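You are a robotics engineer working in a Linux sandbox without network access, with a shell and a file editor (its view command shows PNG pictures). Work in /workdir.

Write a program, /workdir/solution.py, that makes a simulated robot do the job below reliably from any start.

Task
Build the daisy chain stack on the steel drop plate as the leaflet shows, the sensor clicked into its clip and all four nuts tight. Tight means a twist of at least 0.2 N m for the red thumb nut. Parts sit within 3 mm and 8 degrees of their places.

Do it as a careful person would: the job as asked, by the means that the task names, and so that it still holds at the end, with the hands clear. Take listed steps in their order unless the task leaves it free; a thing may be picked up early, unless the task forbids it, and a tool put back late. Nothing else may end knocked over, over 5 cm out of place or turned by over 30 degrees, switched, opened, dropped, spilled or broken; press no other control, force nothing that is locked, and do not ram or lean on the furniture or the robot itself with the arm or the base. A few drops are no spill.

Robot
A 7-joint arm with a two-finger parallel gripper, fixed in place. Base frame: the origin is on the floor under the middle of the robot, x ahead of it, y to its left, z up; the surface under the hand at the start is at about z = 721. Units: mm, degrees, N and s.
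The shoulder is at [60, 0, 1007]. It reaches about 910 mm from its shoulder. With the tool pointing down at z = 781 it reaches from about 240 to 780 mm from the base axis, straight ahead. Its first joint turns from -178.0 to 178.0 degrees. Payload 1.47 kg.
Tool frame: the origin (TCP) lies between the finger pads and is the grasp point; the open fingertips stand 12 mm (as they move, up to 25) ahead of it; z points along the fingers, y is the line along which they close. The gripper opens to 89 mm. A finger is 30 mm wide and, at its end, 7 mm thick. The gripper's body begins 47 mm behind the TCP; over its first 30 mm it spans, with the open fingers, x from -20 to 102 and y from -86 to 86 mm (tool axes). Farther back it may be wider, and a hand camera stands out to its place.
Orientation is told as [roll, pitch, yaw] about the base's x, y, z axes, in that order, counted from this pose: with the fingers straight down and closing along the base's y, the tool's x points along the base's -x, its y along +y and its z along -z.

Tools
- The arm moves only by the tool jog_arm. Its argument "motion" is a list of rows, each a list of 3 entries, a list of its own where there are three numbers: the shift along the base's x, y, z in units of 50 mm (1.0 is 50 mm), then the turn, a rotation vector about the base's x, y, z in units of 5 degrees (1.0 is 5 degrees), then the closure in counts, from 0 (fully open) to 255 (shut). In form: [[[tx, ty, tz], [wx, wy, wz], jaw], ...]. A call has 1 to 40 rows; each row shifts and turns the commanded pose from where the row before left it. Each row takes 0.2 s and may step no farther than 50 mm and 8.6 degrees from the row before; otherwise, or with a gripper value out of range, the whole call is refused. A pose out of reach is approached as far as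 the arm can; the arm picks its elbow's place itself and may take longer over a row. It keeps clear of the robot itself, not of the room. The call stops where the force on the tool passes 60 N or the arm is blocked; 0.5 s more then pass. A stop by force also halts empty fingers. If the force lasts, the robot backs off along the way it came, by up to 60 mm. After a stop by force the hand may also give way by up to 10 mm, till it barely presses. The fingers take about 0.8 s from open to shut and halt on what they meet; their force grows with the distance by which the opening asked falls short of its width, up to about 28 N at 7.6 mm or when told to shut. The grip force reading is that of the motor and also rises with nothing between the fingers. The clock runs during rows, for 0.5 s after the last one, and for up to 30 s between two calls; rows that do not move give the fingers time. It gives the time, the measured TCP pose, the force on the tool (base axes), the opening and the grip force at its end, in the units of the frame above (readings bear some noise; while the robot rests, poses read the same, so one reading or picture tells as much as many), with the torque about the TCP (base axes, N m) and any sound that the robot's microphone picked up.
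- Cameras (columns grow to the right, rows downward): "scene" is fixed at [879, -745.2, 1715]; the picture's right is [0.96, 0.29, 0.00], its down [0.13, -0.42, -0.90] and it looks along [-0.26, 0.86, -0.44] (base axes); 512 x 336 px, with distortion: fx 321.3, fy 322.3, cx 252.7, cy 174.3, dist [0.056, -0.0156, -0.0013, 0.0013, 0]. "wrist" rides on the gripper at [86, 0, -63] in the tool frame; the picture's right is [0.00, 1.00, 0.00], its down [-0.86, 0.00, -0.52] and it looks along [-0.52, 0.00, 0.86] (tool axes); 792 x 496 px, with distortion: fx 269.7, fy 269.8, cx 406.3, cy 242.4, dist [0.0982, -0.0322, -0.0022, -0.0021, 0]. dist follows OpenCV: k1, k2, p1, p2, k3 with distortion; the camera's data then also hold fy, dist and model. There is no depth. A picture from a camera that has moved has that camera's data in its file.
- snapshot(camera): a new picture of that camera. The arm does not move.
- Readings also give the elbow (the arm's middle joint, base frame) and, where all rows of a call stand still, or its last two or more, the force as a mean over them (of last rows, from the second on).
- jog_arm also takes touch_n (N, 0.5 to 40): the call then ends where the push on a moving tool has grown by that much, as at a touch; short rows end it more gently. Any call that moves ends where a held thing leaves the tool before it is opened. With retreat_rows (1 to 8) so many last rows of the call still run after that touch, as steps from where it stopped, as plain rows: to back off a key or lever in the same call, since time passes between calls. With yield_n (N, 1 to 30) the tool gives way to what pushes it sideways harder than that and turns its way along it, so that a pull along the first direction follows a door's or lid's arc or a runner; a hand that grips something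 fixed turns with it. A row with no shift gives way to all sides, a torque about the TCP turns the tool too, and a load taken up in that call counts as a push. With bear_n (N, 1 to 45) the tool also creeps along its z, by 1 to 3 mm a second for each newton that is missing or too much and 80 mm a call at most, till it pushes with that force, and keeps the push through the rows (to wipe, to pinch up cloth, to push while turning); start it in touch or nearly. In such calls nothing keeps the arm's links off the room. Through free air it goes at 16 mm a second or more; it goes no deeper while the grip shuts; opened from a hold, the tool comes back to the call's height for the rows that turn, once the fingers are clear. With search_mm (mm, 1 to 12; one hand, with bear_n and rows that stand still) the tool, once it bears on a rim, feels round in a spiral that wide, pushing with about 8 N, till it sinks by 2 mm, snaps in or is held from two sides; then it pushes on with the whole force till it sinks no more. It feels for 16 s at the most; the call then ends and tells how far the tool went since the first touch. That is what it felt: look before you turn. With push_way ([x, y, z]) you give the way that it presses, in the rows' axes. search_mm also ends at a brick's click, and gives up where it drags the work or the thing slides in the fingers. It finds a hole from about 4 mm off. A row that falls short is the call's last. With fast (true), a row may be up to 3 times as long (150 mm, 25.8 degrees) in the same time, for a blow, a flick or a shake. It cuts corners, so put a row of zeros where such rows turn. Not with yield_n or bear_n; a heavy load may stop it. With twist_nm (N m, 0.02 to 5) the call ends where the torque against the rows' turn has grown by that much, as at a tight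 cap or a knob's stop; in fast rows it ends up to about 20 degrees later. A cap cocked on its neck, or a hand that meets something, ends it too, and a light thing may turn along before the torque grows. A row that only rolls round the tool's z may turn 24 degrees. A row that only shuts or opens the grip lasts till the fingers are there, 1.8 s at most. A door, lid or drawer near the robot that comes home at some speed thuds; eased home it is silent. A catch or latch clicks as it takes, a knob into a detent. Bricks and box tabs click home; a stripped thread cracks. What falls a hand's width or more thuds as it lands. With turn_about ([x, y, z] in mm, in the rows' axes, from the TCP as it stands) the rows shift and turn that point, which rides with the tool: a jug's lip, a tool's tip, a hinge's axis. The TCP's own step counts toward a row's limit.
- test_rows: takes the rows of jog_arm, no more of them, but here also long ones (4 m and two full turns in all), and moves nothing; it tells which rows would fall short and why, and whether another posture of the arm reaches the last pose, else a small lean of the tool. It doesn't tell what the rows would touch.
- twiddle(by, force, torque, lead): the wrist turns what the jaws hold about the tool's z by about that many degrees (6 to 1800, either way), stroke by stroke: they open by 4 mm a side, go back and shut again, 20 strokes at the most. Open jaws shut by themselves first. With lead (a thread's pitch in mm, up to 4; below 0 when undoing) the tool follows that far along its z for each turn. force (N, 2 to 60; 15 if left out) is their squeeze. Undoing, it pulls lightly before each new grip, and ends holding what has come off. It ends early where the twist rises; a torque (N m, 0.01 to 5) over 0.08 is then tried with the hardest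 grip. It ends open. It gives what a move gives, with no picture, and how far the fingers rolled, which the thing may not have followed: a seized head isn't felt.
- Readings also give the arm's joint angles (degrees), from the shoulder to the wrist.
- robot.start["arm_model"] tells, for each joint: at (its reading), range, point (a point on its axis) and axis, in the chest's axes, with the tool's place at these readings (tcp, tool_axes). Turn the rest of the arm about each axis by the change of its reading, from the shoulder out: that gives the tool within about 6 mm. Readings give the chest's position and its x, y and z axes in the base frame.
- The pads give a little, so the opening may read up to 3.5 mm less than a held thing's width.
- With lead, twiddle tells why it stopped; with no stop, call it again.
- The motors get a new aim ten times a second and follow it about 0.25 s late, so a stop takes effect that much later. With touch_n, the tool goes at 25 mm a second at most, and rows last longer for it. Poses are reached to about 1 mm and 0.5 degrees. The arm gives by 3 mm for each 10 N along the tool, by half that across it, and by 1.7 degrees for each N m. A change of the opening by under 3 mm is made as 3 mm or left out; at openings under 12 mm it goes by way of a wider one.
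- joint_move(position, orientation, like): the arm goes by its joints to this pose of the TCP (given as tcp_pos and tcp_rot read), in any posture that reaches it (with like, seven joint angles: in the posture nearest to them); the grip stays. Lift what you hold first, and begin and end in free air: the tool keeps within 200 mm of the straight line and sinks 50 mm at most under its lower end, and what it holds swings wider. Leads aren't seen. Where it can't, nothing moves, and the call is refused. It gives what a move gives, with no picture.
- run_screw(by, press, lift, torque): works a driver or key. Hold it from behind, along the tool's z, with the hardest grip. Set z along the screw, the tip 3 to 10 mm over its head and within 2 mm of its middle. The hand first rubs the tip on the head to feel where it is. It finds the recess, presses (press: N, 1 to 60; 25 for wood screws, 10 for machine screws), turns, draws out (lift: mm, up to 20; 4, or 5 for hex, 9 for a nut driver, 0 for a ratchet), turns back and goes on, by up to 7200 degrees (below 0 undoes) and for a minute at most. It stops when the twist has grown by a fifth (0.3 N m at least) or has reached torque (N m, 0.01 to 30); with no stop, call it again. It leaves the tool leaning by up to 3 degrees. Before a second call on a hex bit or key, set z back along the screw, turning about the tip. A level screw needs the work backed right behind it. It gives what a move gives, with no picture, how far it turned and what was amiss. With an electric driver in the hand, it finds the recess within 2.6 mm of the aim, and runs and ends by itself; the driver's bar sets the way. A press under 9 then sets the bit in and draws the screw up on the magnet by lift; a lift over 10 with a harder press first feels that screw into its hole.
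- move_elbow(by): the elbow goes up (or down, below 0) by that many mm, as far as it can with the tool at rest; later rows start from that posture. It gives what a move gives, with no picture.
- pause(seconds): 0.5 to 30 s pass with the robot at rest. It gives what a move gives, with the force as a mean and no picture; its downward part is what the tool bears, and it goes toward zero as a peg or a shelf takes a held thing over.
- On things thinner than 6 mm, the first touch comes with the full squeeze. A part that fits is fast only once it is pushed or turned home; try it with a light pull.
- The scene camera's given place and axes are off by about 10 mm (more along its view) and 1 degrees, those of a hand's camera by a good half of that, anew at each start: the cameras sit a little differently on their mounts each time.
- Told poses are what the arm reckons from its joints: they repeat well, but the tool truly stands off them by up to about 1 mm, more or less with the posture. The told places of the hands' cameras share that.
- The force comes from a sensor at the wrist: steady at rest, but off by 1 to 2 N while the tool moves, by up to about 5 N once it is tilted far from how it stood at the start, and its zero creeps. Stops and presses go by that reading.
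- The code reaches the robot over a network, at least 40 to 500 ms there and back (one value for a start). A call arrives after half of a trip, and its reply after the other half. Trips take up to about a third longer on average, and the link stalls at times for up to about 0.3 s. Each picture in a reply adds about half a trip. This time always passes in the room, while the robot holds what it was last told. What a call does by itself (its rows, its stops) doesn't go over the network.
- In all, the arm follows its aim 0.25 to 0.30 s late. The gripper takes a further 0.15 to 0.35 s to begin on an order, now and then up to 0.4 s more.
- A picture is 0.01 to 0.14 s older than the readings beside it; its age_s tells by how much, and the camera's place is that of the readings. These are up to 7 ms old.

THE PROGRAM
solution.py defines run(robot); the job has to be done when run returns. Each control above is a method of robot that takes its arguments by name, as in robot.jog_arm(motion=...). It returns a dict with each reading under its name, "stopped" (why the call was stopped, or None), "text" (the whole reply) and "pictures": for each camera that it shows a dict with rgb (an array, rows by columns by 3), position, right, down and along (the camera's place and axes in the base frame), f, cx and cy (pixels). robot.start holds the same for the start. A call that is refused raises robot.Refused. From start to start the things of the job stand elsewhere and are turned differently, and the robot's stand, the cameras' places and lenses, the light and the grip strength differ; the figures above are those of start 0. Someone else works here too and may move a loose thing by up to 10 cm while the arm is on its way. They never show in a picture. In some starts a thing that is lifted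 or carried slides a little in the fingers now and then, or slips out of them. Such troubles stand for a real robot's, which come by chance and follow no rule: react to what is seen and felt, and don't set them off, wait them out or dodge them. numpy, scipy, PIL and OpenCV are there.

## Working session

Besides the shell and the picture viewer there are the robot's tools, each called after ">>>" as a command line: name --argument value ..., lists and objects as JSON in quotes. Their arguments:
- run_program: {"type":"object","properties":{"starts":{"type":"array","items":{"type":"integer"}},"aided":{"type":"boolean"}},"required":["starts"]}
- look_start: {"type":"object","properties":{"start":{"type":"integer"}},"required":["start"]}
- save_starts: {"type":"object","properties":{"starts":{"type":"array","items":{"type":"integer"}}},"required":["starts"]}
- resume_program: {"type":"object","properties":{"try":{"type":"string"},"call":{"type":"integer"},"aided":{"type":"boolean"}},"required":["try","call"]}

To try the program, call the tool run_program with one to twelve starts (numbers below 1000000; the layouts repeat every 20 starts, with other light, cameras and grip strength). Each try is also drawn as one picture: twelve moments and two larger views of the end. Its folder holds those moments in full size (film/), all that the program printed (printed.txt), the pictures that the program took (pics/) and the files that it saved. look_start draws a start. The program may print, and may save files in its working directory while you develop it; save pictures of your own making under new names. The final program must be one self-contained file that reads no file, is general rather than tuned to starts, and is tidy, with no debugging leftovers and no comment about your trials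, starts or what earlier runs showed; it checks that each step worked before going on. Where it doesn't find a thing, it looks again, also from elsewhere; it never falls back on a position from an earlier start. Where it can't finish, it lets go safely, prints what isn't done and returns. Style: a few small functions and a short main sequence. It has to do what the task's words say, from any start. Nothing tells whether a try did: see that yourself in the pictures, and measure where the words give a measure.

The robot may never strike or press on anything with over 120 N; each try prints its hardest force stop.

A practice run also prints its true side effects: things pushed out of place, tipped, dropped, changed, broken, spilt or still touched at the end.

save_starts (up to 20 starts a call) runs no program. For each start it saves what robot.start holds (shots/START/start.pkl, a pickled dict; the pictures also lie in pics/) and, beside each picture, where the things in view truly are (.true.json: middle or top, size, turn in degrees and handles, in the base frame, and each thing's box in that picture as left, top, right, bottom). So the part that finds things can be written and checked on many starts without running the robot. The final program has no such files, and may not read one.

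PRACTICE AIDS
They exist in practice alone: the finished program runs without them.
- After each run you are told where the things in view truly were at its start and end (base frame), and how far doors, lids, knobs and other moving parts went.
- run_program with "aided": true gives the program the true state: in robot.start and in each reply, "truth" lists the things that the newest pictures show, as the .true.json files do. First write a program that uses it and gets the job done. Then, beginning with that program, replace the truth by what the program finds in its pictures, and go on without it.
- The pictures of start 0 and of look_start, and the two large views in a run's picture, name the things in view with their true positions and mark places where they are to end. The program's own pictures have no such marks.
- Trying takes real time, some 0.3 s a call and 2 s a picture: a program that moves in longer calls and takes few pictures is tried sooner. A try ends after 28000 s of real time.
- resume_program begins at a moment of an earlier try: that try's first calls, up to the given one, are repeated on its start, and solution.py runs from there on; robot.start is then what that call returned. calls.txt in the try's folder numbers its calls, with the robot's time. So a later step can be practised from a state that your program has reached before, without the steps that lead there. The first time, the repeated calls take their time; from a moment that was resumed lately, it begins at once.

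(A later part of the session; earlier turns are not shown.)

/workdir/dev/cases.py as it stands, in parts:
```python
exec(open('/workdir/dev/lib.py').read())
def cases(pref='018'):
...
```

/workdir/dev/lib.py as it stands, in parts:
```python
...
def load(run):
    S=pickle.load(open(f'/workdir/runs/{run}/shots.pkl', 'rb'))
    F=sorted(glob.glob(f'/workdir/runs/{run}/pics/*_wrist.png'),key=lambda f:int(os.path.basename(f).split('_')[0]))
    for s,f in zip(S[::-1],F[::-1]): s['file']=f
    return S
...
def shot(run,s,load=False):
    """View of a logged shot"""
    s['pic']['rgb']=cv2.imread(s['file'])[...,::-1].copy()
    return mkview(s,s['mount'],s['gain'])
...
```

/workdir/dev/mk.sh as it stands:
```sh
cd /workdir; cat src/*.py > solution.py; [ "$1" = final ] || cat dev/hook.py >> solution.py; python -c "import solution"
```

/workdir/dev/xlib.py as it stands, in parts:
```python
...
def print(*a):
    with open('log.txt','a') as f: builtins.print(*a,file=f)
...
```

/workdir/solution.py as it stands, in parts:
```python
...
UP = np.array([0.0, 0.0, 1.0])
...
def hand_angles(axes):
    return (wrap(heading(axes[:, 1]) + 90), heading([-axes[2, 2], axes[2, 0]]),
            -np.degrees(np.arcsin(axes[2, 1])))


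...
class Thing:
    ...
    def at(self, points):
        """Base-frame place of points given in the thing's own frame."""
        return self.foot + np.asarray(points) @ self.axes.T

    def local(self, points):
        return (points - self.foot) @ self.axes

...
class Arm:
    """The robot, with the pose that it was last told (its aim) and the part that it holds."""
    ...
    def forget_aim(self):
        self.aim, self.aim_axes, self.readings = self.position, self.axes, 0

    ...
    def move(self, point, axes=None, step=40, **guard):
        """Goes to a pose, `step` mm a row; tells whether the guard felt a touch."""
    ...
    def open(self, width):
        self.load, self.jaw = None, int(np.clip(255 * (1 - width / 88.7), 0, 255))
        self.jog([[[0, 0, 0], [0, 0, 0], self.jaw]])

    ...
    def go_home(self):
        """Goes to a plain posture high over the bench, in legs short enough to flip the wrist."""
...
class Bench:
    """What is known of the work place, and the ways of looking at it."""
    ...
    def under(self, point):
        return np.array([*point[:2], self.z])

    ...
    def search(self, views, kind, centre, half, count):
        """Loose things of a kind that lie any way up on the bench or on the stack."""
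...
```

View /tmp/a.png

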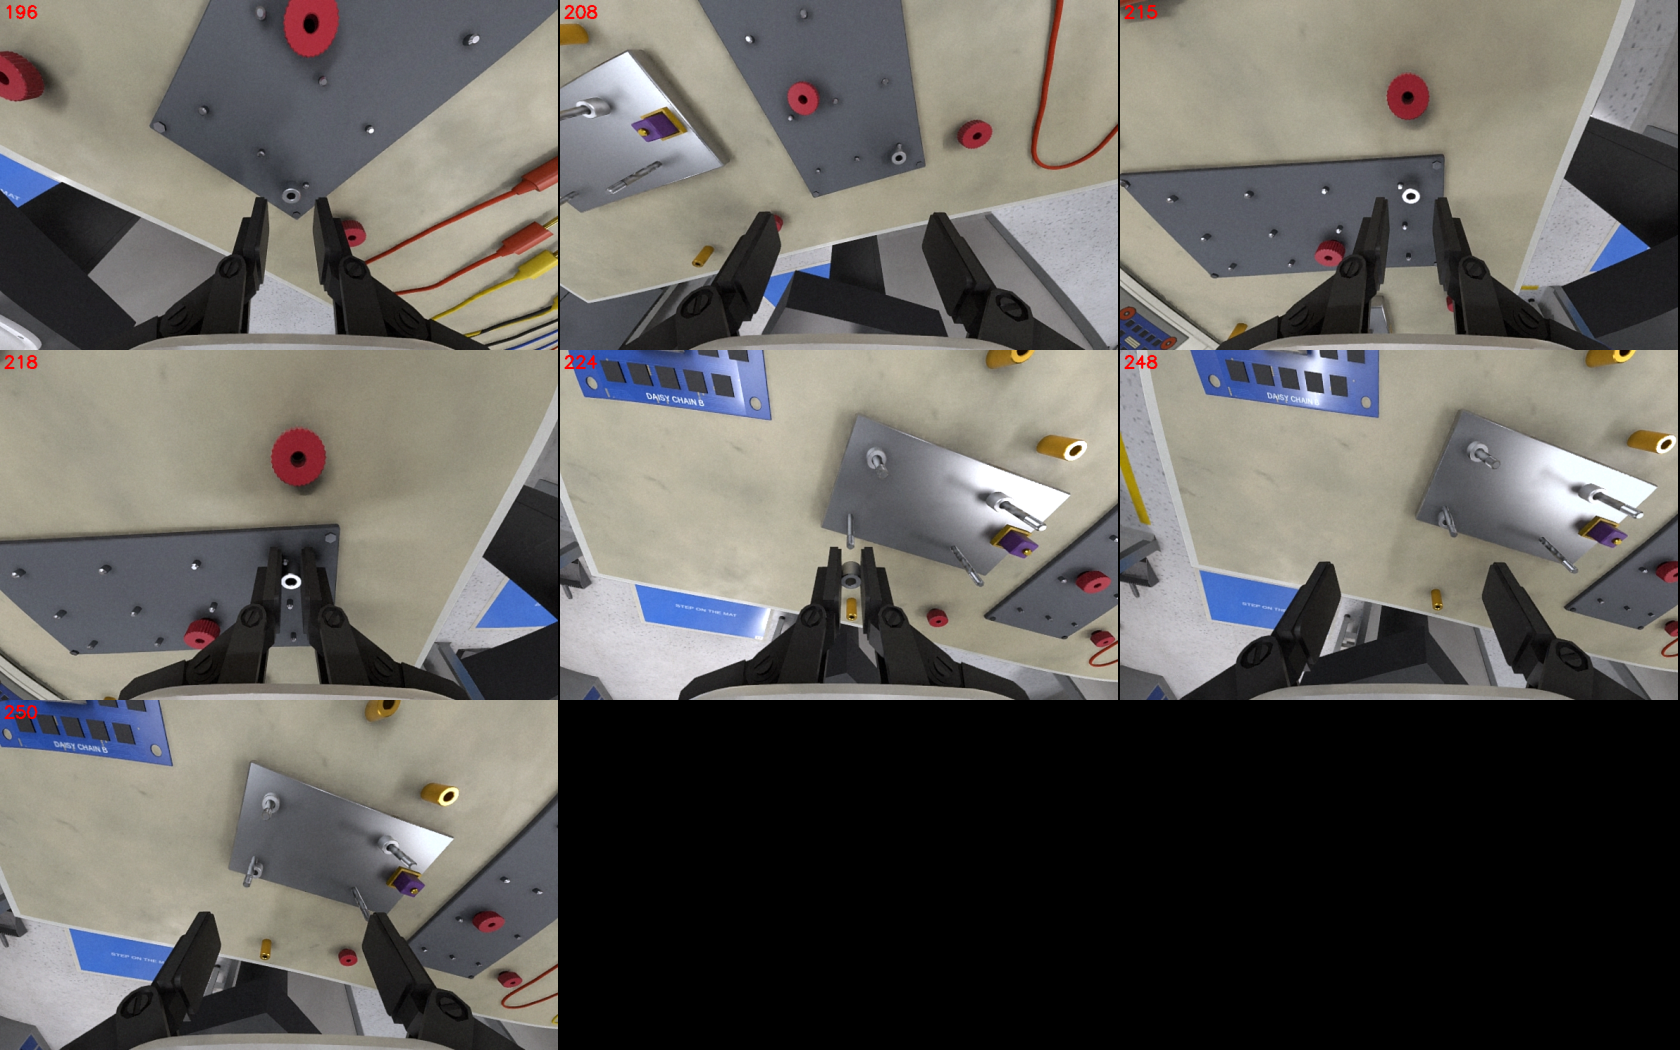

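```bash
cd /workdir && python - <<'E'
import glob,re,numpy as np,collections
D=collections.defaultdict(list)
for f in sorted(glob.glob('runs/0*/log.txt')):
    if int(f[5:8])<16: continue
    L=open(f).read().split('\n'); kind=None; true=None
    for i,l in enumerate(L):
        m=re.search(r'grasp\.rate (\w+).* tilt ([\d.]+)',l)
        if m: kind,tilt=m.group(1),float(m.group(2)); true=np.nan
        m=re.search(r'grasp\.shut\.open .*\] \[([^\]]*)\] F \[([^\]]*)\]',l)
        if m: F=np.array(eval(m.group(2))); rot=eval(m.group(1))
        m=re.search(r'TRUE held off \[\s*([-\d.]+)',l)
        if m: true=float(m.group(1))
        m=re.search(r'pick\.sight_load ([-\d.]+)',l)
        if m and tilt<2 and (abs(rot[1])<3 or kind in('green','blue')): D[kind].append((float(m.group(1)),true,np.hypot(*F[:2]),f[5:-8],l.split()[0]))
for k,v in D.items():
    a=np.array([x[:3] for x in v]); print(k,len(a),'sight pct',np.percentile(a[:,0],[0,1,10,50,90,99,100]).round(1),'F',np.percentile(a[:,2],[50,90,99,100]).round(1))
    for x in v:
        if abs(x[0])>1.4 or abs(x[1])>1.6 or x[2]>4.5: print('    ',x)
E
sh dev/mk.sh final; cat >> solution.py <<'E'


def run(robot):
    arm = Arm(robot)
    note = arm.note
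    def show(r):
        note(r)
        print(r["time"], np.round(arm.position), np.round(hand_angles(arm.axes)), arm.joints, r["elbow"], r["stopped"])
    arm.note = show
    show(robot.start)
    arm.go_home()
    print("again")
    arm.go_home()
E
```

```text
sensor 98 sight pct [-1.  -0.8 -0.3  0.4  1.   1.2  1.7] F [0.3 0.6 0.8 0.9]
     (-0.2, 2.35, np.float64(0.2), '016_start48', '133')
     (-0.0, 2.49, np.float64(0.1), '019_start48', '99')
     (1.7, -0.63, np.float64(0.31622776601683794), '019_start64', '100')
     (0.3, 1.65, np.float64(0.2), '020_start48', '96')
     (0.5, -1.62, np.float64(0.3605551275463989), '021_start77', '96')
     (0.4, 1.75, np.float64(0.3605551275463989), '021_start78', '97')
     (-0.4, 2.19, np.float64(0.4), '022_start82', '96')
     (-0.8, 2.73, np.float64(0.223606797749979), '024_start96', '229')
     (-0.4, 2.12, np.float64(0.4), '034_start324', '99')
silver 384 sight pct [-0.9 -0.5 -0.2  0.2  0.6  1.6  4.4] F [0.3 0.7 1.2 8.5]
     (0.5, 2.32, np.float64(0.223606797749979), '016_start48', '228')
     (0.1, 1.73, np.float64(0.1414213562373095), '016_start48', '259')
     (-0.2, 1.78, np.float64(0.1414213562373095), '016_start48', '300')
     (-0.2, 1.78, np.float64(0.31622776601683794), '019_start48', '139')
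     (0.2, 2.11, np.float64(0.31622776601683794), '019_start48', '200')
     (2.8, -1.7, np.float64(0.1), '019_start48', '254')
     (0.7, 2.24, np.float64(0.1), '019_start48', '321')
     (0.6, 2.63, np.float64(0.1), '020_start48', '157')
     (-0.4, 2.2, np.float64(0.282842712474619), '020_start48', '220')
     (0.1, 1.81, np.float64(0.1414213562373095), '020_start48', '368')
     (-0.2, 1.85, np.float64(0.0), '020_start48', '388')
     (4.1, -5.06, np.float64(8.3773504164503), '021_start73', '272')
     (0.4, 2.47, np.float64(0.8), '021_start77', '164')
     (0.4, -1.76, np.float64(0.58309518948453), '021_start77', '194')
     (-0.4, 1.84, np.float64(0.223606797749979), '024_start209', '185')
     (0.4, 1.89, np.float64(0.1414213562373095), '024_start95', '240')
     (1.7, -1.99, np.float64(0.5099019513592785), '024_start96', '370')
     (0.1, 1.67, np.float64(0.1), '024_start97', '149')
     (-0.1, 1.95, np.float64(0.5), '025_start206', '201')
     (0.1, 1.75, np.float64(0.7211102550927978), '025_start206', '240')
     (1.6, -1.23, np.float64(0.2), '026_start82', '154')
     (0.2, 1.97, np.float64(0.31622776601683794), '034_start322', '164')
     (4.4, -5.56, np.float64(8.523496934944014), '034_start324', '218')
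green 113 sight pct [-0.2 -0.2 -0.1  0.2  0.9  1.1  1.1] F [0.4 0.9 1.4 1.5]
     (0.6, -2.07, np.float64(1.0816653826391969), '021_start77', '356')
brass 303 sight pct [-0.5 -0.3 -0.1  0.2  0.6  0.9  1.1] F [0.4 0.9 1.3 1.5]
     (0.3, 2.21, np.float64(0.1), '020_start48', '476')
     (0.1, 1.85, np.float64(0.3), '020_start48', '506')
     (0.7, 1.92, np.float64(0.31622776601683794), '020_start48', '537')
     (0.4, 1.69, np.float64(0.1), '020_start48', '603')
     (0.5, -1.74, np.float64(0.9219544457292888), '021_start77', '507')
     (0.2, 1.72, np.float64(0.8544003745317531), '021_start79', '490')
     (0.3, 1.68, np.float64(0.3605551275463989), '025_start206', '335')
     (-0.2, 1.91, np.float64(0.2), '026_start54', '290')
blue 114 sight pct [-0.4 -0.4 -0.1  0.2  0.5  0.7  0.8] F [0.5 1.  1.2 1.3]
     (-0.0, 2.01, np.float64(0.2), '020_start48', '712')
     (0.1, 1.68, np.float64(0.1), '020_start48', '745')
     (-0.0, 2.1, np.float64(1.3), '022_start94', '438')
thumb 272 sight pct [-5.3 -2.6 -0.2  0.1  0.5  2.3  3.9] F [0.6 1.2 2.4 4. ]
     (-3.3, 0.35, np.float64(0.5385164807134504), '018_start62', '213')
     (-2.7, -2.33, np.float64(0.7810249675906654), '021_start74', '881')
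     (3.8, -1.25, np.float64(0.8602325267042626), '021_start74', '925')
     (3.9, -1.73, np.float64(0.565685424949238), '021_start74', '956')
     (-2.6, -0.7, np.float64(0.7280109889280518), '021_start74', '987')
     (-2.3, -1.56, np.float64(0.8602325267042626), '021_start74', '1018')
     (3.1, -0.75, np.float64(0.447213595499958), '021_start74', '1049')
     (-0.1, -1.9, np.float64(0.4), '021_start77', '718')
     (0.2, -2.13, np.float64(0.4242640687119285), '021_start77', '877')
     (2.0, 0.45, np.float64(2.308679276123039), '021_start79', '582')
     (-5.3, 1.48, np.float64(1.0), '021_start80', '1095')
     (1.5, 1.28, np.float64(0.8246211251235321), '021_start80', '1126')
     (0.2, 1.74, np.float64(0.9219544457292888), '024_start95', '704')
```

>>> resume_program --try "034_start327" --call 229

```text
start 327: the program ran to its end; ended at 431 s after 10 calls; force stops 0; side effects: none; picture: runs/035_start327/film.png
truly, at the start (base frame, mm): long brass spacer middle [352.0, 515.0, 722.0], turned 100.0 degrees; short silver spacer middle [380.0, 453.0, 716.0], turned 123.0 degrees; long brass spacer middle [381.0, 133.0, 722.0], turned 32.0 degrees; long brass spacer middle [331.0, 208.0, 722.0], turned -6.0 degrees; short silver spacer middle [582.0, 424.0, 716.0], turned -25.0 degrees; green daisy chain board middle [10.0, 618.0, 719.0], turned 145.0 degrees; blue daisy chain board middle [313.0, 657.0, 719.0], turned 125.0 degrees; red thumb nut middle [602.0, 616.0, 718.0], turned -176.0 degrees; red thumb nut middle [532.0, 285.0, 718.0], turned 159.0 degrees; red thumb nut middle [278.0, 314.0, 718.0], turned -37.0 degrees; red test lead middle [571.0, 129.0, 713.0]; red banana plug middle [526.0, 241.0, 717.0], turned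 24.0 degrees; yellow test lead middle [598.0, 24.0, 713.0]; yellow banana plug middle [642.0, 149.0, 716.0], turned -35.0 degrees; red banana plug middle [654.0, 237.0, 716.0], turned -25.0 degrees; yellow banana plug middle [695.0, 88.0, 716.0], turned -25.0 degrees
truly, at the end (base frame, mm): short silver spacer middle [174.0, 512.0, 730.0], turned -31.0 degrees; long brass spacer middle [352.0, 515.0, 722.0], turned 100.0 degrees; short silver spacer middle [213.0, 556.0, 730.0], turned -173.0 degrees; long brass spacer middle [381.0, 133.0, 722.0], turned 32.0 degrees; short silver spacer middle [298.0, 483.0, 730.0], turned 0.0 degrees; long brass spacer middle [331.0, 208.0, 722.0], turned -6.0 degrees; short silver spacer middle [259.0, 440.0, 730.0], turned -164.0 degrees; long brass spacer middle [156.0, 371.0, 722.0], turned 116.0 degrees; green daisy chain board middle [10.0, 618.0, 719.0], turned 145.0 degrees; blue daisy chain board middle [313.0, 657.0, 719.0], turned 125.0 degrees; red thumb nut middle [80.0, 424.0, 718.0], turned 138.0 degrees; red thumb nut middle [532.0, 285.0, 718.0], turned 159.0 degrees; red thumb nut middle [278.0, 314.0, 718.0], turned -37.0 degrees; purple shock sensor middle [308.0, 436.0, 737.0], turned 139.0 degrees; steel drop plate middle [248.0, 487.0, 741.0], turned -41.0 degrees; red banana plug middle [526.0, 241.0, 717.0], turned 24.0 degrees
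415.2 [291. 424. 825.] [66.  0. -0.] [-72.8, -20.6, 132.9, 124.0, 21.8, 43.6, -20.1] [57.0, 141.9, 1269.1] None
417.2 [ 275.  396. 1001.] [66.  0. -0.] [-62.6, 8.8, 127.1, 117.1, -7.7, 68.1, 1.6] [104.0, 6.9, 1301.0] None
418.8 [273. 396. 981.] [66. -2.  0.] [-44.4, 8.7, 109.2, 117.1, -8.4, 68.1, 2.5] [114.0, 16.1, 1298.8] None
420.1 [272. 395. 965.] [65. -4.  0.] [-30.0, 6.8, 94.3, 116.8, -7.2, 68.2, 2.3] [113.1, 29.9, 1298.1] None
421.5 [273. 395. 958.] [65. -5. -0.] [-16.4, 3.6, 79.6, 116.7, -4.2, 68.0, 0.4] [101.0, 42.2, 1299.0] None
423.0 [274. 394. 955.] [64. -6. -1.] [-1.3, 2.6, 64.3, 116.5, -4.0, 68.1, 1.0] [97.0, 47.0, 1298.9] None
424.4 [275. 395. 962.] [63. -5. -2.] [-1.6, 1.2, 64.3, 116.4, -3.3, 68.1, 0.8] [90.0, 47.3, 1299.2] None
426.1 [276. 397. 972.] [63. -4. -2.] [16.2, -0.8, 46.1, 116.1, -1.8, 68.2, 0.5] [79.9, 45.0, 1301.0] None
427.8 [277. 398. 986.] [62. -2. -2.] [44.3, -2.4, 17.7, 116.0, -1.0, 68.2, 0.4] [76.0, 37.9, 1301.9] None
429.3 [ 277.  399. 1000.] [62. -0. -0.] [58.1, -4.0, 3.3, 115.9, 0.3, 68.2, -0.3] [74.0, 29.0, 1302.9] None
again
430.3 [ 276.  399. 1000.] [62. -0. -0.] [58.0, -3.9, 3.5, 115.9, 0.3, 68.2, -0.2] [74.0, 29.0, 1302.9] None
```

```bash
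cd /workdir && sh dev/mk.sh final; cat >> solution.py <<'E'


def run(robot):
    arm = Arm(robot); arm.jaw = 170
    note = arm.note
    def show(r):
        note(r)
        print(r["time"], np.round(arm.position), np.round(hand_angles(arm.axes)), arm.joints, r["elbow"], r["stopped"])
    arm.note = show
    show(robot.start)
    for d in ([0,0,1],[0,0,.2],[0,0,-.2],[0,-.5,0],[0,.5,0],[.5,0,0],[-.5,0,0],[0,-.5,.5]):
        print(d, robot.test_rows(motion=[[d,[0,0,0],170]])["text"][:200])
    for name, k in (("joint_move", dict(position=(arm.position + 30 * UP).tolist(), orientation=arm.reply["tcp_rot"], like=arm.joints)), ("move_elbow", dict(by=200)), ("move_elbow", dict(by=-10))):
        try:
            print(name); arm.note(getattr(robot, name)(**k)); print(arm.reply["text"][-250:])
            arm.forget_aim(); arm.move(arm.aim + 20 * UP); break
        except (robot.Refused, Mishap) as e:
            print("refused", e)
E
grep -al "was blocked" runs/*/log.txt
```

```text
runs/019_start63/log.txt
runs/020_start69/log.txt
runs/021_start74/log.txt
runs/021_start79/log.txt
runs/034_start327/log.txt
runs/034_start329/log.txt
```

>>> resume_program --try "034_start327" --call 241

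```text
start 327: the program ran to its end; ended at 444 s after 11 calls; force stops 0; side effects: none; picture: runs/036_start327/film.png
truly, at the start (base frame, mm): long brass spacer middle [352.0, 515.0, 722.0], turned 100.0 degrees; short silver spacer middle [380.0, 453.0, 716.0], turned 123.0 degrees; long brass spacer middle [381.0, 133.0, 722.0], turned 32.0 degrees; long brass spacer middle [331.0, 208.0, 722.0], turned -6.0 degrees; short silver spacer middle [582.0, 424.0, 716.0], turned -25.0 degrees; green daisy chain board middle [10.0, 618.0, 719.0], turned 145.0 degrees; blue daisy chain board middle [313.0, 657.0, 719.0], turned 125.0 degrees; red thumb nut middle [602.0, 616.0, 718.0], turned -176.0 degrees; red thumb nut middle [532.0, 285.0, 718.0], turned 159.0 degrees; red thumb nut middle [278.0, 314.0, 718.0], turned -37.0 degrees; red test lead middle [571.0, 129.0, 713.0]; red banana plug middle [526.0, 241.0, 717.0], turned 24.0 degrees; yellow test lead middle [598.0, 24.0, 713.0]; yellow banana plug middle [642.0, 149.0, 716.0], turned -35.0 degrees; red banana plug middle [654.0, 237.0, 716.0], turned -25.0 degrees; yellow banana plug middle [695.0, 88.0, 716.0], turned -25.0 degrees
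truly, at the end (base frame, mm): green daisy chain board middle [10.0, 618.0, 719.0], turned 145.0 degrees; blue daisy chain board middle [313.0, 657.0, 719.0], turned 125.0 degrees; steel drop plate middle [248.0, 487.0, 741.0], turned -41.0 degrees; daisy chain stack leaflet middle [415.0, 809.0, 843.0], turned -37.0 degrees
438.3 [  9. 618. 756.] [-35.  -0.   0.] [-70.4, -45.9, 161.3, 88.7, 17.9, 48.3, 119.4] [-6.1, 235.9, 1175.0] stopped in row 6: the arm was blocked (arm near the robot's body); the commanded pose is now the measured one
[0, 0, 1] every row is in reach
[0, 0, 0.2] every row is in reach
[0, 0, -0.2] every row is in reach
[0, -0.5, 0] every row is in reach
[0, 0.5, 0] every row is in reach
[0.5, 0, 0] every row is in reach
[-0.5, 0, 0] every row is in reach
[0, -0.5, 0.5] every row is in reach
joint_move
refused it found no way there; nothing moved
move_elbow
443.0 [ 10. 618. 756.] [-35.   0.   0.] [-80.2, -44.3, 173.6, 89.2, 6.1, 46.9, 126.3] [23.8, 238.9, 1180.0] None
gles: [-80.2, -44.3, 173.6, 89.2, 6.1, 46.9, 126.3]
elbow: [23.8, 238.9, 1180.0]
out of reach, approached as far as the arm can: row 1
chest position: [-0.0, 0.1, 1007.0]
chest axes: [[1.0, 0.0, 0.0], [0.0, 1.0, 0.0], [0.0, 0.0, 1.0]]
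stops so far: 1
444.3 [  9. 618. 776.] [-35.  -0.   0.] [-77.3, -42.5, 169.9, 88.9, 8.9, 49.2, 124.6] [17.2, 231.9, 1188.2] None
```

```bash
cd /workdir && for r in 019_start63 020_start69 021_start74 021_start79 034_start329; do echo == $r; grep -a -A1 "was blocked" runs/$r/log.txt | head -4 | sed -E 's/\| (torque|grip_width|finger_force|chest[a-z ]*|force):[^|]*//g' | cut -c1-420; done; sed -n 1,140p src/b_views.py
```

```text
== 019_start63
82 160 fetch.set_down.travel.move  [582.8, -22.4, 832.7] [-137.9, 64.6, -48.0] F [-0.1, -0.7, 0.0] Tz 0.0 w 0.0 J7 139 foot [ 569.22 -214.27  121.38]  STOP stopped in row 12: the arm was blocked
82 160 MISHAP fetch.set_down.travel.move.__init__ the sensor slipped out of the fingers
== 020_start69
168 274 fetch.pick.grasp.travel.move  [47.9, 530.4, 835.6] [-0.1, 0.2, 172.2] F [-0.3, 0.5, -0.3] Tz -0.01 w 29.9 J7 87   STOP stopped in row 16: the arm was blocked (arm near the robot's body)
168 274 MISHAP fetch.pick.grasp.travel.move the arm didn't get where it was sent
168 274    TEXT time: 273.5 | tcp_pos: [47.9, 530.4, 835.6] | tcp_rot: [-0.1, 0.2, 172.2] | joint angles: [-57.7, -24.5, 146.4, 112.4, 17.7, 48.1, 87.0] | elbow: [-2.0, 152.0, 1254.9] | joints allow a turn about the tool's z of: [0.0, -270.0] | stops so far: 1 | stopped in row 16: the arm was blocked (arm near the robot's body); the commanded pose is now the measured one
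169 275 recover.let_go.open  [47.9, 530.4, 835.7] [-0.1, 0.2, 172.2] F [-0.3, 0.6, -0.2] Tz -0.01 w 42.1 J7 87   
== 021_start74
1125 1746 fetch.set_down.feel.move {'touch_n': 3} [178.0, 546.1, 739.9] [2.6, 64.6, -7.5] F [-0.4, -0.4, 0.3] Tz -0.09 w 24.4 J7 -96 foot [-287.92 -139.66    8.28]  STOP stopped in row 14: the arm was blocked (forearm on something outside)
1125 1746 MISHAP fetch.set_down.feel.move the arm didn't get where it was sent
1125 1746    TEXT time: 1746.5 | tcp_pos: [178.0, 546.1, 739.9] | tcp_rot: [2.6, 64.6, -7.5] | joint angles: [9.0, 101.3, 78.5, 83.7, -33.0, 70.9, -96.4] | elbow: [334.0, 95.9, 938.9] | joints allow a turn about the tool's z of: [310.0, -80.0] | the forearm leant on something, up to 44 N | hardest press of base, trunk or arm so far: 36 N | stops so far: 1 | stopped in row 14: the arm was blocked (forearm on something
1126 1753 recover.feel.move {'touch_n': 9} [178.7, 546.2, 825.9] [2.4, 64.6, -7.7] F [-0.6, -0.5, -0.1] Tz -0.12 w 24.4 J7 -90 foot [-287.52 -139.07   94.28]  
== 021_start79
799 1209 screw_down.start_thread.roll {'bear_n': 4} [155.3, 558.0, 813.8] [0.4, -0.4, 138.2] F [-1.8, 1.4, -0.6] Tz -0.03 w 24.1 J7 103 foot [-74.14 -30.07  58.61]  STOP stopped in row 25: the arm was blocked (arm near the robot's body)
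800 1210 screw_down.start_thread.feel.move {'touch_n': 10} [155.3, 557.9, 813.9] [0.3, -0.4, 138.3] F [-1.5, 2.0, -2.7] Tz -0.04 w 23.5 J7 103 foot [-74.08 -30.1   58.71]  
== 034_start329
724 1354 screw_down.start_thread.roll {'bear_n': 4} [322.7, 414.8, 808.7] [-0.1, -0.3, 87.9] F [0.4, -0.6, 0.4] Tz -0.04 w 24.4 J7 119 foot [ 40.42 -29.18  58.3 ]  STOP stopped in row 26: the arm was blocked (arm near the robot's body)
725 1355 screw_down.start_thread.feel.move {'touch_n': 10} [322.7, 414.8, 808.7] [-0.1, -0.3, 87.9] F [1.4, 0.1, -2.3] Tz -0.04 w 24.4 J7 119 foot [ 40.42 -29.18  58.3 ]  
# ---------------------------------------------------------------- pictures

BENCH_TINT = np.array([156.0, 152.0, 136.0], np.float32)  # pictures are balanced to this


def sample(image, pixels):
    """Image values at a list or a 2-D array of pixel positions."""
    if not pixels.size:
        return np.zeros(pixels.shape[:-1] + image.shape[2:])
    if pixels.ndim == 2:
        return sample(image, pixels[None])[0]
    return np.float32(cv2.remap(image, np.float32(pixels), None, cv2.INTER_LINEAR,
                                borderMode=cv2.BORDER_REPLICATE))


class View:
    """One wrist picture. `mount` corrects the camera's told place, `gain` its colours."""

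    def __init__(self, picture, screens, mount, gain):
        self.rgb, self.gain = np.asarray(picture["rgb"]), gain
        self.screens = screens  # point clouds of what rides in front of the camera
        self.told_eye = np.array(picture["position"], float)
        self.told_axes = Rotation.from_matrix(
            np.column_stack([picture["right"], picture["down"], picture["along"]])).as_matrix()
        self.focal = np.array([picture["f"], picture.get("fy", picture["f"])])
        self.centre = np.array([picture["cx"], picture["cy"]])
        self.distortion = np.array(picture.get("dist", np.zeros(5)), float)
        self.masks = {}
        self.correct(mount)

    def correct(self, mount):
        self.eye = self.told_eye + self.told_axes @ mount[:3]
        self.axes = self.told_axes @ spin(mount[3:])

    def screened(self, screens):
        """The same view, with other things masked."""
        view = copy(self)
        view.screens = screens
        vars(view).pop("window", None)
        return view

    def project(self, points):
        q = (points - self.eye) @ self.axes
        x, y = (q[..., i] / np.maximum(q[..., 2], 1e-3) for i in (0, 1))
        k1, k2, p1, p2, k3 = self.distortion
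        r2 = np.minimum(x * x + y * y, 2.6)
        scale = 1 + r2 * (k1 + r2 * (k2 + r2 * k3)) + 2 * (p1 * y + p2 * x)
        flat = np.stack([x * scale + p2 * r2, y * scale + p1 * r2], -1)
        return np.where(r2[..., None] < 2.6, flat * self.focal + self.centre, -99.0)

    @cached_property
    def window(self):
        """The part of the picture that is clear of the gripper."""
        mask = np.zeros(self.rgb.shape[:2], np.uint8)
        mask[4:-50, 4:-4] = 1
        for screen in self.screens:
            pixels = self.project(screen)
            if len(pixels := pixels[pixels[:, 0] > -99]):
                hull = cv2.convexHull(pixels.astype(np.int32))
                cv2.fillConvexPoly(mask, hull, 0)
                cv2.polylines(mask, [hull], True, 0, 5)
        return mask

    def shows(self, pixels):
        return sample(self.window, pixels) > 0

    @cached_property
    def image(self):
        return np.int16(cv2.GaussianBlur(self.rgb * self.gain, (0, 0), 0.6) + 0.5)

    @cached_property
    def grain(self):
        """Edge normals as doubled angles: 1000 long on a clear edge, 0 on a plain face."""
        gx, gy = (cv2.Scharr(self.image, cv2.CV_32F, *d) / 32 for d in ((1, 0), (0, 1)))
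        xx, yy, xy = (gx * gx).sum(2), (gy * gy).sum(2), (gx * gy).sum(2)
        power = xx + yy + 0.3 * cv2.GaussianBlur(xx + yy, (0, 0), 2) + 25
        return np.int16(1000 * np.dstack([(xx - yy) / power, 2 * xy / power]))

    def coloured(self, hue):
        """Where the picture shows the hue, or no colour at all for None."""
        if hue not in self.masks:
            h, s, v = cv2.split(cv2.cvtColor(np.float32(self.image), cv2.COLOR_RGB2HSV))
            mask = s < 0.3 if hue is None else ((h - hue[0]) % 360 < hue[1] - hue[0]) & (s > 0.3)
            self.masks[hue] = np.uint8(mask & (v > 25))
        return self.masks[hue]

    @cached_property
    def glints(self):
        """Small colourless things that stand out from what is around them."""
        grey = np.uint8(np.clip(110 * np.log1p(self.image.mean(2) / 30), 0, 255))
        contrast = cv2.absdiff(grey, cv2.medianBlur(grey, 51))
        return (contrast.clip(10, 50) - 10) * self.coloured(None)

    @cached_property
    def bare(self):
        """Where the picture shows the bare bench."""
        ratio = np.log(cv2.GaussianBlur(self.image / BENCH_TINT, (0, 0), 1) + 1e-3)
        light = ratio.mean(2)
        tint = np.linalg.norm(ratio - light[..., None], axis=2)
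        plain = cv2.morphologyEx(light, cv2.MORPH_GRADIENT, np.ones((3, 3))) < 0.05
        patches, _ = ndimage.label(ndimage.binary_opening(plain & (tint < 0.06), iterations=2))
        return np.uint8(patches == np.bincount(patches.ravel(), minlength=2)[1:].argmax() + 1)

    def edges_of(self, thing):
        """Visible edge points of a thing: place, pixel, normal and pixels per mm of shift."""
        streaks = 4 if thing.kind is SILVER and not thing.upright else 0
        points, ways = outline(thing.kind, thing.local(self.eye), streaks)
        points, ways = thing.at(points), ways @ thing.axes.T
        pixels = self.project(points)
        rates = np.stack([self.project(points + e) - pixels for e in np.eye(3)], -1)
        ways = np.einsum("nij,nj->ni", rates, ways)
        length = np.linalg.norm(ways, axis=1)
        seen = self.shows(pixels) & (length > 0.2 * np.linalg.norm(rates, axis=(1, 2)))
        if not thing.upright:  # edges that fall on one another count once
            cells = pixels // (2 * self.focal / np.linalg.norm(thing.foot - self.eye)) @ [1, 1j]
            seen = np.flatnonzero(seen)[np.unique(cells[seen], return_index=True)[1]]
        normals = ways[seen, ::-1] * [1, -1] / length[seen, None]
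        return points[seen], pixels[seen], normals, rates[seen]


def from_above(views, points, layer):
    """layer(view) at the points, for each view; masked where the view doesn't show them."""
    pixels = [view.project(points) for view in views]
    return np.ma.array([sample(layer(view), p) for view, p in zip(views, pixels)],
                       mask=[~view.shows(p) for view, p in zip(views, pixels)])


# ---------------------------------------------------------------- camera calibration

MOUNT_SPREAD = np.array([5, 5, 9, 0.6, 0.6, 0.6])


def features(view):
    """Marks in the picture as seen from above: their rays (camera frame) and descriptors."""
    height = view.eye[2] - NOMINAL_BENCH
    points = grid(view.eye - UP * height, 1.3 * height, height / 300)
    pixels = view.project(points)
    grey = cv2.normalize(cv2.cvtColor(view.rgb, cv2.COLOR_RGB2GRAY), None, 0, 255, cv2.NORM_MINMAX)
    sift = cv2.SIFT_create(1200, contrastThreshold=0.015)
    inside = ((pixels > 6) & (pixels < np.array(grey.shape[::-1]) - 6)).all(2)
```

```bash
cd /workdir && W=150 dev/L 034_start327 58 72 | grep -v ">"; python - <<'E'
import pickle,glob,numpy as np
for r,a,b in (('034_start327',58,72),('021_start79',780,800),('034_start329',705,724),('034_start329',760,786)):
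    S=pickle.load(open('/workdir/runs/%s/shots.pkl'%r,'rb'))
    for s in S:
        if a<=s['n']<=b: print(r,s['n'],s['name'][-30:],s['r']['joint angles'],s['r']['elbow'])
import re
for r in ('020_start46','020_start65','020_start69','021_start80','022_start74','024_start200'):
    S=pickle.load(open('/workdir/runs/%s/shots.pkl'%r,'rb'))
    i=[abs(s['r']['joint angles'][2])>90 for s in S].index(True)
    print(r,S[i-1]['r']['joint angles'],S[i]['r']['joint angles'],[l.split()[2].split('.',1)[-1] for l in open('/workdir/runs/%s/log.txt'%r) if l[0].isdigit() and S[i-1]['n']<int(l.split()[0])<S[i]['n']])
E
W=170 dev/L 034_start329 724 745 | grep -v ">"
```

```text
58 132 TRUE held off [0.21 0.3 -0.53] tilt 90
61 144 set_down.travel [444.0 168.6 826.0] [0.5 58.3 97.8] F [1.5 0.8 -1.6] Tz -0.28 w 16.0 J7 122 foot [371.39 -129.2 94.92] 
62 146 set_down.travel [469.2 141.0 825.5] [0.8 64.9 76.5] F [2.7 1.4 -1.7] Tz -0.39 w 16.0 J7 124 foot [403.22 -140.42 96.94] 
63 150 set_down.travel {touch_n: 8} [468.6 137.3 751.1] [0.8 64.9 76.5] F [2.6 1.4 -1.7] Tz -0.39 w 16.0 J7 128 foot [405.17 -143.63 22.54] 
64 154 set_down.feel {touch_n: 3} [469.2 137.3 734.8] [0.7 64.9 76.5] F [3.0 0.8 -0.8] Tz -0.43 w 16.0 J7 129 foot [405.67 -143.21 6.24] STOP 14: touc
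65 155 set_down.open [469.2 137.3 734.7] [0.7 64.9 76.5] F [2.9 1.0 -1.5] Tz -0.44 w 31.9 J7 129 
67 161 set_down [469.4 137.1 825.6] [-0.5 0.0 -161.4] F [0.5 0.4 0.7] w 31.9 J7 -12 
034_start327 58 fetch.pick.snap [61.9, 44.1, 32.5, 101.9, -62.6, 55.0, -54.3] [145.9, 221.1, 1186.2]
034_start327 70 cate.look_closely.look_at.snap [-96.6, -7.4, 118.8, 138.2, 10.4, 38.5, -1.4] [113.0, 56.9, 1293.7]
034_start327 72 cate.look_closely.look_at.snap [-106.3, -8.0, 116.2, 138.0, 11.8, 39.0, -14.9] [123.0, 48.1, 1294.0]
021_start79 781 cate.look_closely.look_at.snap [67.8, 28.9, -39.6, 107.7, 22.9, 51.5, -20.2] [158.0, 150.9, 1244.0]
021_start79 786 fetch.pick.grasp.snap [73.3, 36.4, -39.7, 108.8, 31.4, 46.2, 9.1] [152.1, 188.1, 1218.8]
021_start79 789 fetch.pick.snap [71.3, 39.5, -37.1, 108.6, 33.6, 43.3, 7.7] [160.2, 196.8, 1206.0]
021_start79 792 e_up.follow_plate.look_at.snap [83.5, 25.8, -3.7, 104.3, 2.4, 49.8, -141.6] [83.0, 173.0, 1247.8]
021_start79 795 put_on.line_up.snap [83.1, 27.1, -3.4, 104.2, 2.5, 48.6, -141.6] [85.1, 178.2, 1244.1]
034_start329 706 cate.look_closely.look_at.snap [109.7, 33.0, -41.6, 103.8, 26.7, 53.6, -22.0] [27.9, 192.8, 1231.1]
034_start329 711 fetch.pick.grasp.snap [111.3, 38.1, -37.1, 105.8, 30.7, 46.1, -19.9] [11.9, 211.0, 1211.9]
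034_start329 714 fetch.pick.snap [109.5, 41.0, -34.5, 105.7, 32.6, 43.1, -21.0] [13.0, 222.1, 1199.9]
034_start329 717 e_up.follow_plate.look_at.snap [86.7, 16.4, -30.0, 122.0, 11.3, 44.3, -147.9] [93.0, 124.9, 1274.8]
034_start329 720 put_on.line_up.snap [86.1, 17.9, -29.2, 122.3, 12.3, 42.7, -148.4] [94.8, 131.1, 1272.0]
034_start329 767 w_down.tighten.stack_turn.snap [67.5, 18.3, -9.9, 123.5, 4.4, 38.5, -150.8] [122.2, 127.1, 1269.1]
034_start329 769 w_down.tighten.stack_turn.snap [67.8, 18.3, -10.2, 123.4, 4.6, 38.5, -147.3] [122.2, 127.1, 1269.1]
034_start329 771 w_down.tighten.stack_turn.snap [68.3, 18.3, -10.7, 123.4, 4.8, 38.5, -143.4] [121.1, 128.1, 1268.8]
034_start329 773 w_down.tighten.stack_turn.snap [68.7, 18.4, -11.1, 123.4, 5.0, 38.6, -139.6] [121.1, 128.1, 1268.8]
034_start329 775 w_down.tighten.stack_turn.snap [69.1, 18.4, -11.5, 123.4, 5.3, 38.6, -135.8] [119.8, 127.9, 1269.1]
034_start329 777 w_down.tighten.stack_turn.snap [69.5, 18.4, -12.0, 123.4, 5.5, 38.6, -132.1] [120.2, 128.9, 1269.1]
034_start329 782 seat.follow_plate.look_at.snap [72.0, 14.5, -10.3, 122.4, 3.2, 43.3, -125.4] [107.1, 114.0, 1277.9]
034_start329 784 seat.follow_plate.look_at.snap [68.4, 14.8, -15.0, 122.3, 5.1, 43.4, -134.9] [117.9, 109.9, 1276.9]
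020_start46 [26.1, 61.0, 29.8, 64.8, -29.4, 60.9, -125.0] [-84.8, -24.8, 116.6, 123.1, 29.9, 49.2, 105.2] ['pick.rise.move', 'INJECTED', 'line_up.follow_plate.look_at.travel.move', 'MISHAP', 'let_go.open', 'open', 'follow_plate.look_at.travel.move']
020_start65 [50.0, 69.3, 52.2, 64.2, -52.6, 68.7, -136.8] [-68.5, -33.8, 132.8, 105.2, 30.0, 54.3, -39.4] ['pick.rise.move', 'INJECTED', 'line_up.follow_plate.look_at.travel.move', 'MISHAP', 'let_go.open', 'open', 'follow_plate.look_at.travel.move']
020_start69 [58.1, 32.8, 33.5, 120.3, -71.1, 41.1, -61.7] [-156.6, -24.6, 164.4, 107.9, 8.9, 48.3, -1.6] ['pick.rise.move', 'set_down.travel.move', 'set_down.travel.move', 'set_down.travel.move', 'set_down.feel.move', 'set_down.open', 'set_down.rise.move', 'set_down.move', 'set_down.straighten', 'locate.open', 'locate.look_closely.look_at.travel.move']
021_start80 [2.2, 38.3, 50.6, 103.8, -38.3, 48.6, 19.9] [-63.1, 25.8, 119.9, 154.3, -33.2, 44.2, 32.8] ['locate.look_closely.look_at.travel.move']
022_start74 [-1.0, 75.4, 88.6, 101.0, -76.0, 85.8, -175.6] [1.6, 93.6, 102.5, 100.0, -91.4, 103.5, -173.9] ['follow_plate.look_at.travel.move', 'MISHAP', 'TEXT', 'let_go.open', 'open', 'follow_plate.look_at.travel.move']
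024_start200 [32.4, 27.9, -10.7, 121.1, -38.4, 32.7, -66.9] [-30.1, 10.4, 101.3, 143.1, -15.6, 40.1, 18.1] ['pick.rise.move', 'set_down.travel.move', 'set_down.travel.move', 'set_down.feel.move', 'set_down.open', 'set_down.rise.move', 'set_down.move', 'set_down.straighten', 'locate.open', 'locate.look_closely.look_at.travel.move']
724 1354 screw_down.start_thread.roll {bear_n: 4} [322.7 414.8 808.7] [-0.1 -0.3 87.9] F [0.4 -0.6 0.4] w 24.4 J7 119 foot [40.42 -29.18 58.3 ] STOP 26: the arm was block
725 1355 screw_down.start_thread.feel {touch_n: 10} [322.7 414.8 808.7] [-0.1 -0.3 87.9] F [1.4 0.1 -2.3] w 24.4 J7 119 foot [40.42 -29.18 58.3 ] 
726 1356 screw_down.start_thread.feel {touch_n: 3} [322.7 414.8 808.7] [-0.1 -0.3 87.9] F [0.2 -0.9 -0.7] w 24.4 J7 119 foot [40.42 -29.18 58.3 ] STOP 4: touch
727 1358 screw_down.regrip_nut.open [322.7 414.9 808.7] [-0.1 -0.3 87.9] F [0.5 -0.4 0.1] w 38.4 J7 119 
728 1361 screw_down.regrip_nut.roll [322.3 415.0 809.0] [0.0 -0.5 6.8] F [0.2 -0.4 0.5] w 38.4 J7 -134 
729 1362 screw_down.regrip_nut [322.3 415.1 808.9] [0.0 -0.4 6.5] F [0.2 -0.4 0.3] w 38.4 J7 -134 
730 1364 screw_down.regrip_nut.shut.open [322.4 414.6 809.0] [-0.1 -0.4 6.5] F [0.3 -2.0 1.3] w 24.4 J7 -134 
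731 1368 screw_down.run_stroke.roll {twist_nm: 0.15} [322.6 414.3 808.1] [-0.1 -0.4 72.2] F [1.3 -2.8 0.3] w 24.4 J7 134 
732 1370 screw_down.regrip_nut.open [322.7 414.8 809.1] [-0.1 -0.4 72.5] F [0.4 -0.4 0.3] w 38.4 J7 134 
733 1373 screw_down.regrip_nut.roll [322.5 414.9 808.7] [0.0 -0.4 6.8] F [0.5 -0.6 0.5] w 38.4 J7 -134 
734 1374 screw_down.regrip_nut [322.9 415.1 808.0] [0.0 -0.4 6.7] F [0.3 -0.2 0.5] w 38.4 J7 -134 
735 1376 screw_down.regrip_nut.shut.open [323.0 414.6 808.0] [-0.1 -0.4 6.6] F [0.4 -1.9 0.8] w 24.4 J7 -134 
736 1381 screw_down.run_stroke.roll {twist_nm: 0.15} [322.8 414.7 807.0] [-0.1 -0.4 73.0] F [1.4 0.1 0.0] w 24.4 J7 134 
737 1383 screw_down.regrip_nut.open [322.8 414.8 808.2] [0.0 -0.4 73.0] F [0.5 -0.6 0.5] w 38.4 J7 134 
738 1387 screw_down.regrip_nut.roll [322.6 414.8 807.8] [-0.1 -0.5 7.4] F [0.4 -0.5 0.4] w 38.4 J7 -134 
739 1388 screw_down.regrip_nut [322.7 415.0 806.8] [-0.1 -0.5 7.1] F [0.3 -0.4 0.1] w 38.4 J7 -133 
740 1390 screw_down.regrip_nut.shut.open [322.7 414.6 806.9] [-0.2 -0.5 7.1] F [0.4 -1.7 0.7] w 24.0 J7 -133 
741 1394 screw_down.run_stroke.roll {twist_nm: 0.15} [322.7 414.6 806.2] [-0.2 -0.5 73.8] F [0.8 0.1 0.2] w 24.0 J7 133 
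742 1396 screw_down.regrip_nut.open [322.8 414.7 806.9] [-0.1 -0.5 73.8] F [0.3 -0.6 0.3] w 38.0 J7 133 
743 1400 screw_down.regrip_nut.roll [322.0 415.4 807.8] [0.0 -0.4 7.3] F [0.5 -0.5 0.4] w 38.0 J7 -134 
744 1401 screw_down.regrip_nut [322.2 415.2 806.4] [-0.1 -0.5 7.1] F [0.3 -0.4 0.5] w 38.0 J7 -134 
745 1403 screw_down.regrip_nut.shut.open [322.3 414.7 806.5] [-0.2 -0.4 7.1] F [0.1 -2.2 0.8] w 24.0 J7 -134 
```

```bash
cd /workdir && W=190 dev/L 033_start350 312 330 | grep -v "\.open "; cat dev/lib.py; sh dev/mk.sh final; python - <<'E'
exec(open('/workdir/dev/lib.py').read())
import solution as S
run='034_start324'; L=load(run)
for a,b in ((248,250),(255,257),(255,259)):
    ss=[s for s in L if a<=s['n']<=b]
    if len(ss)<2: continue
    V=[shot(run,s) for s in ss]; s=ss[-1]
    B=S.Bench(None); B.z=s['z']; B.plate=S.Thing(S.replace(S.PLATE,covers=s['plate'][3]),s['plate'][1],s['plate'][2])
    spot=B.under(B.plate.at([-72,-29,0]))
    for half,c in ((40,4),(200,40)):
        print([x['n'] for x in ss],half,[(B.plate.local(t.foot).round(1),round(t.axes[2,2],2),round(t.score,2)) for t in B.search(V,S.SILVER,spot,half,c)])
    print([B.plate.local(np.array(t['centre'])).round(1) for t in s['truth'] if 'silver' in t['name']])
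E
```

```text
312 494 > line_up.follow_plate steel [411.79 428.83 712.4 ] yaw -51.1 tilt 0.0/-82 s=0.34 match 0.34
313 496 line_up.travel [402.3 439.9 862.8] [-0.2 0.0 -50.9] F [-0.2 -0.4 0.1] w 12.7 J7 -68 foot [-14.69 -0.48 120.33] 
314 499 line_up.travel {touch_n: 8} [401.8 440.7 817.8] [-0.2 0.0 -50.8] F [-0.1 -0.3 0.3] w 12.7 J7 -66 foot [-15.63 -0.37 75.33] 
315 499 > line_up.sight_load -1.2
316 500 line_up [401.9 440.9 810.3] [-0.2 0.0 -50.8] F [-0.2 -0.4 -0.2] w 12.7 J7 -66 foot [-15.72 -0.16 67.83] 
317 501 line_up [402.1 440.9 806.8] [-0.2 0.0 -50.8] F [-0.3 -0.3 0.0] w 12.7 J7 -66 foot [-15.6 -0.01 64.33] 
317 501 > line_up steel [411.52 429.05 712.4 ] yaw -51.1 tilt 0.0/-79 s=0.46
318 504 feel_way_in.feel {touch_n: 4} [401.9 440.9 796.6] [-0.2 0.0 -50.8] F [-0.2 -0.2 0.1] w 12.7 J7 -65 foot [-15.72 -0.16 54.13] 
319 506 lower_home.feel {touch_n: 7} [402.0 441.6 771.7] [-0.1 0.1 -50.9] F [-0.8 -2.1 5.7] w 12.7 J7 -64 foot [-16.26 0.41 29.23] 
320 507 lower_home.feel {touch_n: 7} [402.1 441.8 771.6] [-0.1 0.1 -51.0] F [-3.1 -3.8 11.3] Tz -0.11 w 12.7 J7 -64 foot [-16.35 0.61 29.13] 
321 508 lower_home.feel {touch_n: 7} [402.1 441.8 771.6] [0.0 0.1 -51.0] F [-3.7 -5.8 16.4] Tz -0.1 w 12.7 J7 -64 foot [-16.35 0.66 29.13] 
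321 508 MISHAP lower_home the green board didnt go home
322 516 recover.feel {touch_n: 9} [401.7 440.3 860.9] [-0.2 0.0 -50.8] F [-0.1 -0.7 0.1] w 12.7 J7 -68 foot [-15.38 -0.7 118.43] 
324 519 recover.set_down.travel [175.7 523.0 860.6] [0.0 -0.1 -102.4] F [0.1 0.4 0.6] w 12.7 J7 8 foot [-221.4 -124.32 118.13] 
325 522 recover.set_down.travel {touch_n: 8} [175.3 522.5 805.2] [-0.1 -0.2 -102.1] F [0.2 -0.2 0.1] w 0.0 J7 10 foot [-221.27 -125.02 62.73] STOP 12: the held thing left the tool
325 522 MISHAP recover.set_down.travel.__init__ the green board slipped out of the fingers
import sys, pickle, time, glob, os, json
src=''.join(open(f).read() for f in sorted(glob.glob('/workdir/src/*.py')))
exec(compile(src,'/tmp/sol_all.py','exec')); open('/tmp/sol_all.py','w').write(src)
np.set_printoptions(precision=2, suppress=True, linewidth=170)
def load(run):
    S=pickle.load(open(f'/workdir/runs/{run}/shots.pkl', 'rb'))
    F=sorted(glob.glob(f'/workdir/runs/{run}/pics/*_wrist.png'),key=lambda f:int(os.path.basename(f).split('_')[0]))
    for s,f in zip(S[::-1],F[::-1]): s['file']=f
    return S
def truths(S):
    T = {}
    for s in S:
        for t in s['truth'] or []:
            if 'centre' in t: T[t['name'], tuple(t['centre'])] = t
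    return list(T.values())
def sheet(ims, out='/tmp/a.png', cols=4, size=(400, 300)):
    L = []
    for i in ims:
        if i.ndim==2: i=np.dstack([i]*3)
        s = min(size[0] / i.shape[1], size[1] / i.shape[0]); i = cv2.resize(np.clip(i,0,255).astype(np.uint8), (max(1,int(i.shape[1] * s)), max(1,int(i.shape[0] * s))), interpolation=cv2.INTER_AREA if s < 1 else cv2.INTER_CUBIC)
        c = np.zeros((size[1], size[0], 3), np.uint8); c[:i.shape[0], :i.shape[1]] = i; L.append(c)
    while len(L) % cols: L.append(L[0] * 0)
    cv2.imwrite(out, np.vstack([np.hstack(L[i:i + cols]) for i in range(0, len(L), cols)]))
def draw(v, things, sc=4, pad=15, text=''):
    im = cv2.resize(np.clip(v.rgb*v.gain,0,255).astype(np.uint8)[..., ::-1], None, fx=sc, fy=sc, interpolation=cv2.INTER_CUBIC); U = []
    for o in things:
        px=v.edges_of(o)[1]; U.append(px); U.append(v.project(o.middle[None]).clip(0,[791,495]))
        for u in px: cv2.circle(im, tuple(int(a) for a in ((u + .5) * sc - .5) * 16), 14, (255, 255, 0), -1, cv2.LINE_AA, 4)
    if U:
        U = np.vstack(U); a = np.maximum(U.min(0) - pad, 0).astype(int) * sc; b = (U.max(0) + pad).astype(int) * sc
        im=im[a[1]:b[1], a[0]:b[0]].copy()
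    if text: cv2.putText(im,text,(2,int(im.shape[1]/16)+2),0,im.shape[1]/450,(0,0,255),max(1,im.shape[1]//250))
    return im
KN={'short silver spacer':SILVER,'long brass spacer':BRASS,'red thumb nut':NUT,'green daisy chain board':GREEN,'blue daisy chain board':BLUE,'steel drop plate':PLATE,'purple shock sensor':SENSOR}
RUNS=[f'008_start{s}' for s in (1,2,4,5,7,8,9,11,12,13,14,18)]+[f'003_start{s}' for s in (0,3,6,10)]
def rpy(r): return turn('xyz',r)@np.diag([-1.,1,-1])
def mkview(s,m=np.zeros(6),g=1):
    r=s['r']; R=rpy(r['tcp_rot']); F=finger_points(r['grip_width'])
    return View(s['pic'],[(F*[1,k,1])@R.T+r['tcp_pos'] for k in (1,-1)],m,g)
KINDS={k.name:k for k in (SENSOR,SILVER,BRASS,GREEN,BLUE,NUT,PLATE)}
def unpk(p): return p and Thing(replace(KINDS[p[0]],covers=p[3]) if p[3] else KINDS[p[0]],p[1].copy(),p[2].copy())
def shot(run,s,load=False):
    """View of a logged shot"""
    s['pic']['rgb']=cv2.imread(s['file'])[...,::-1].copy()
    return mkview(s,s['mount'],s['gain'])
def held(s): return unpk(s['load']).carried_by(np.array(s['r']['tcp_pos']),rpy(s['r']['tcp_rot']))
def survey_views(run,n=15):
    """The first views of a run, from the picture files alone."""
    V=[]
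    for f in sorted(glob.glob(f'/workdir/runs/{run}/pics/*_wrist.png'),key=lambda f:int(os.path.basename(f).split('_')[0]))[1:n+1]:
        p=json.load(open(f[:-3]+'json')); p['rgb']=cv2.imread(f)[...,::-1].copy()
        A=np.column_stack([p['right'],p['down'],p['along']]); R=A@np.array([[0,1,0],[-.857,0,-.515],[-.515,0,.857]])
        pos=np.array(p['position'])-R@CAMERA
        V.append(View(p,[(finger_points(88.7)*[1,k,1])@R.T+pos for k in (1,-1)],np.zeros(6),GAIN))
    return V
GAIN=np.ones(3)
[248, 250] 40 [(array([-68.9, -37.5,  14. ]), np.float64(1.0), np.float64(0.48)), (array([58. , -3.5, 20.9]), np.float64(-0.0), np.float64(0.29))]
[248, 250] 200 [(array([-68.9, -37.5,  14. ]), np.float64(1.0), np.float64(0.48)), (array([-204.4,   24.1,    6.9]), np.float64(-0.0), np.float64(0.43)), (array([58. , -3.5, 20.9]), np.float64(-0.0), np.float64(0.29))]
[array([-71.9,  29.5,  20.8]), array([-69.4, -36.9,  20.8]), array([325.6, 112.6,   6.8]), array([39.2, 29.3, 20.8])]
[256, 259] 40 []
[256, 259] 200 []
[array([-71.9,  29.4,  20.8]), array([-69.3, -37. ,  20.8]), array([325.6, 112.6,   6.8]), array([39.2, 29.2, 20.8])]
```

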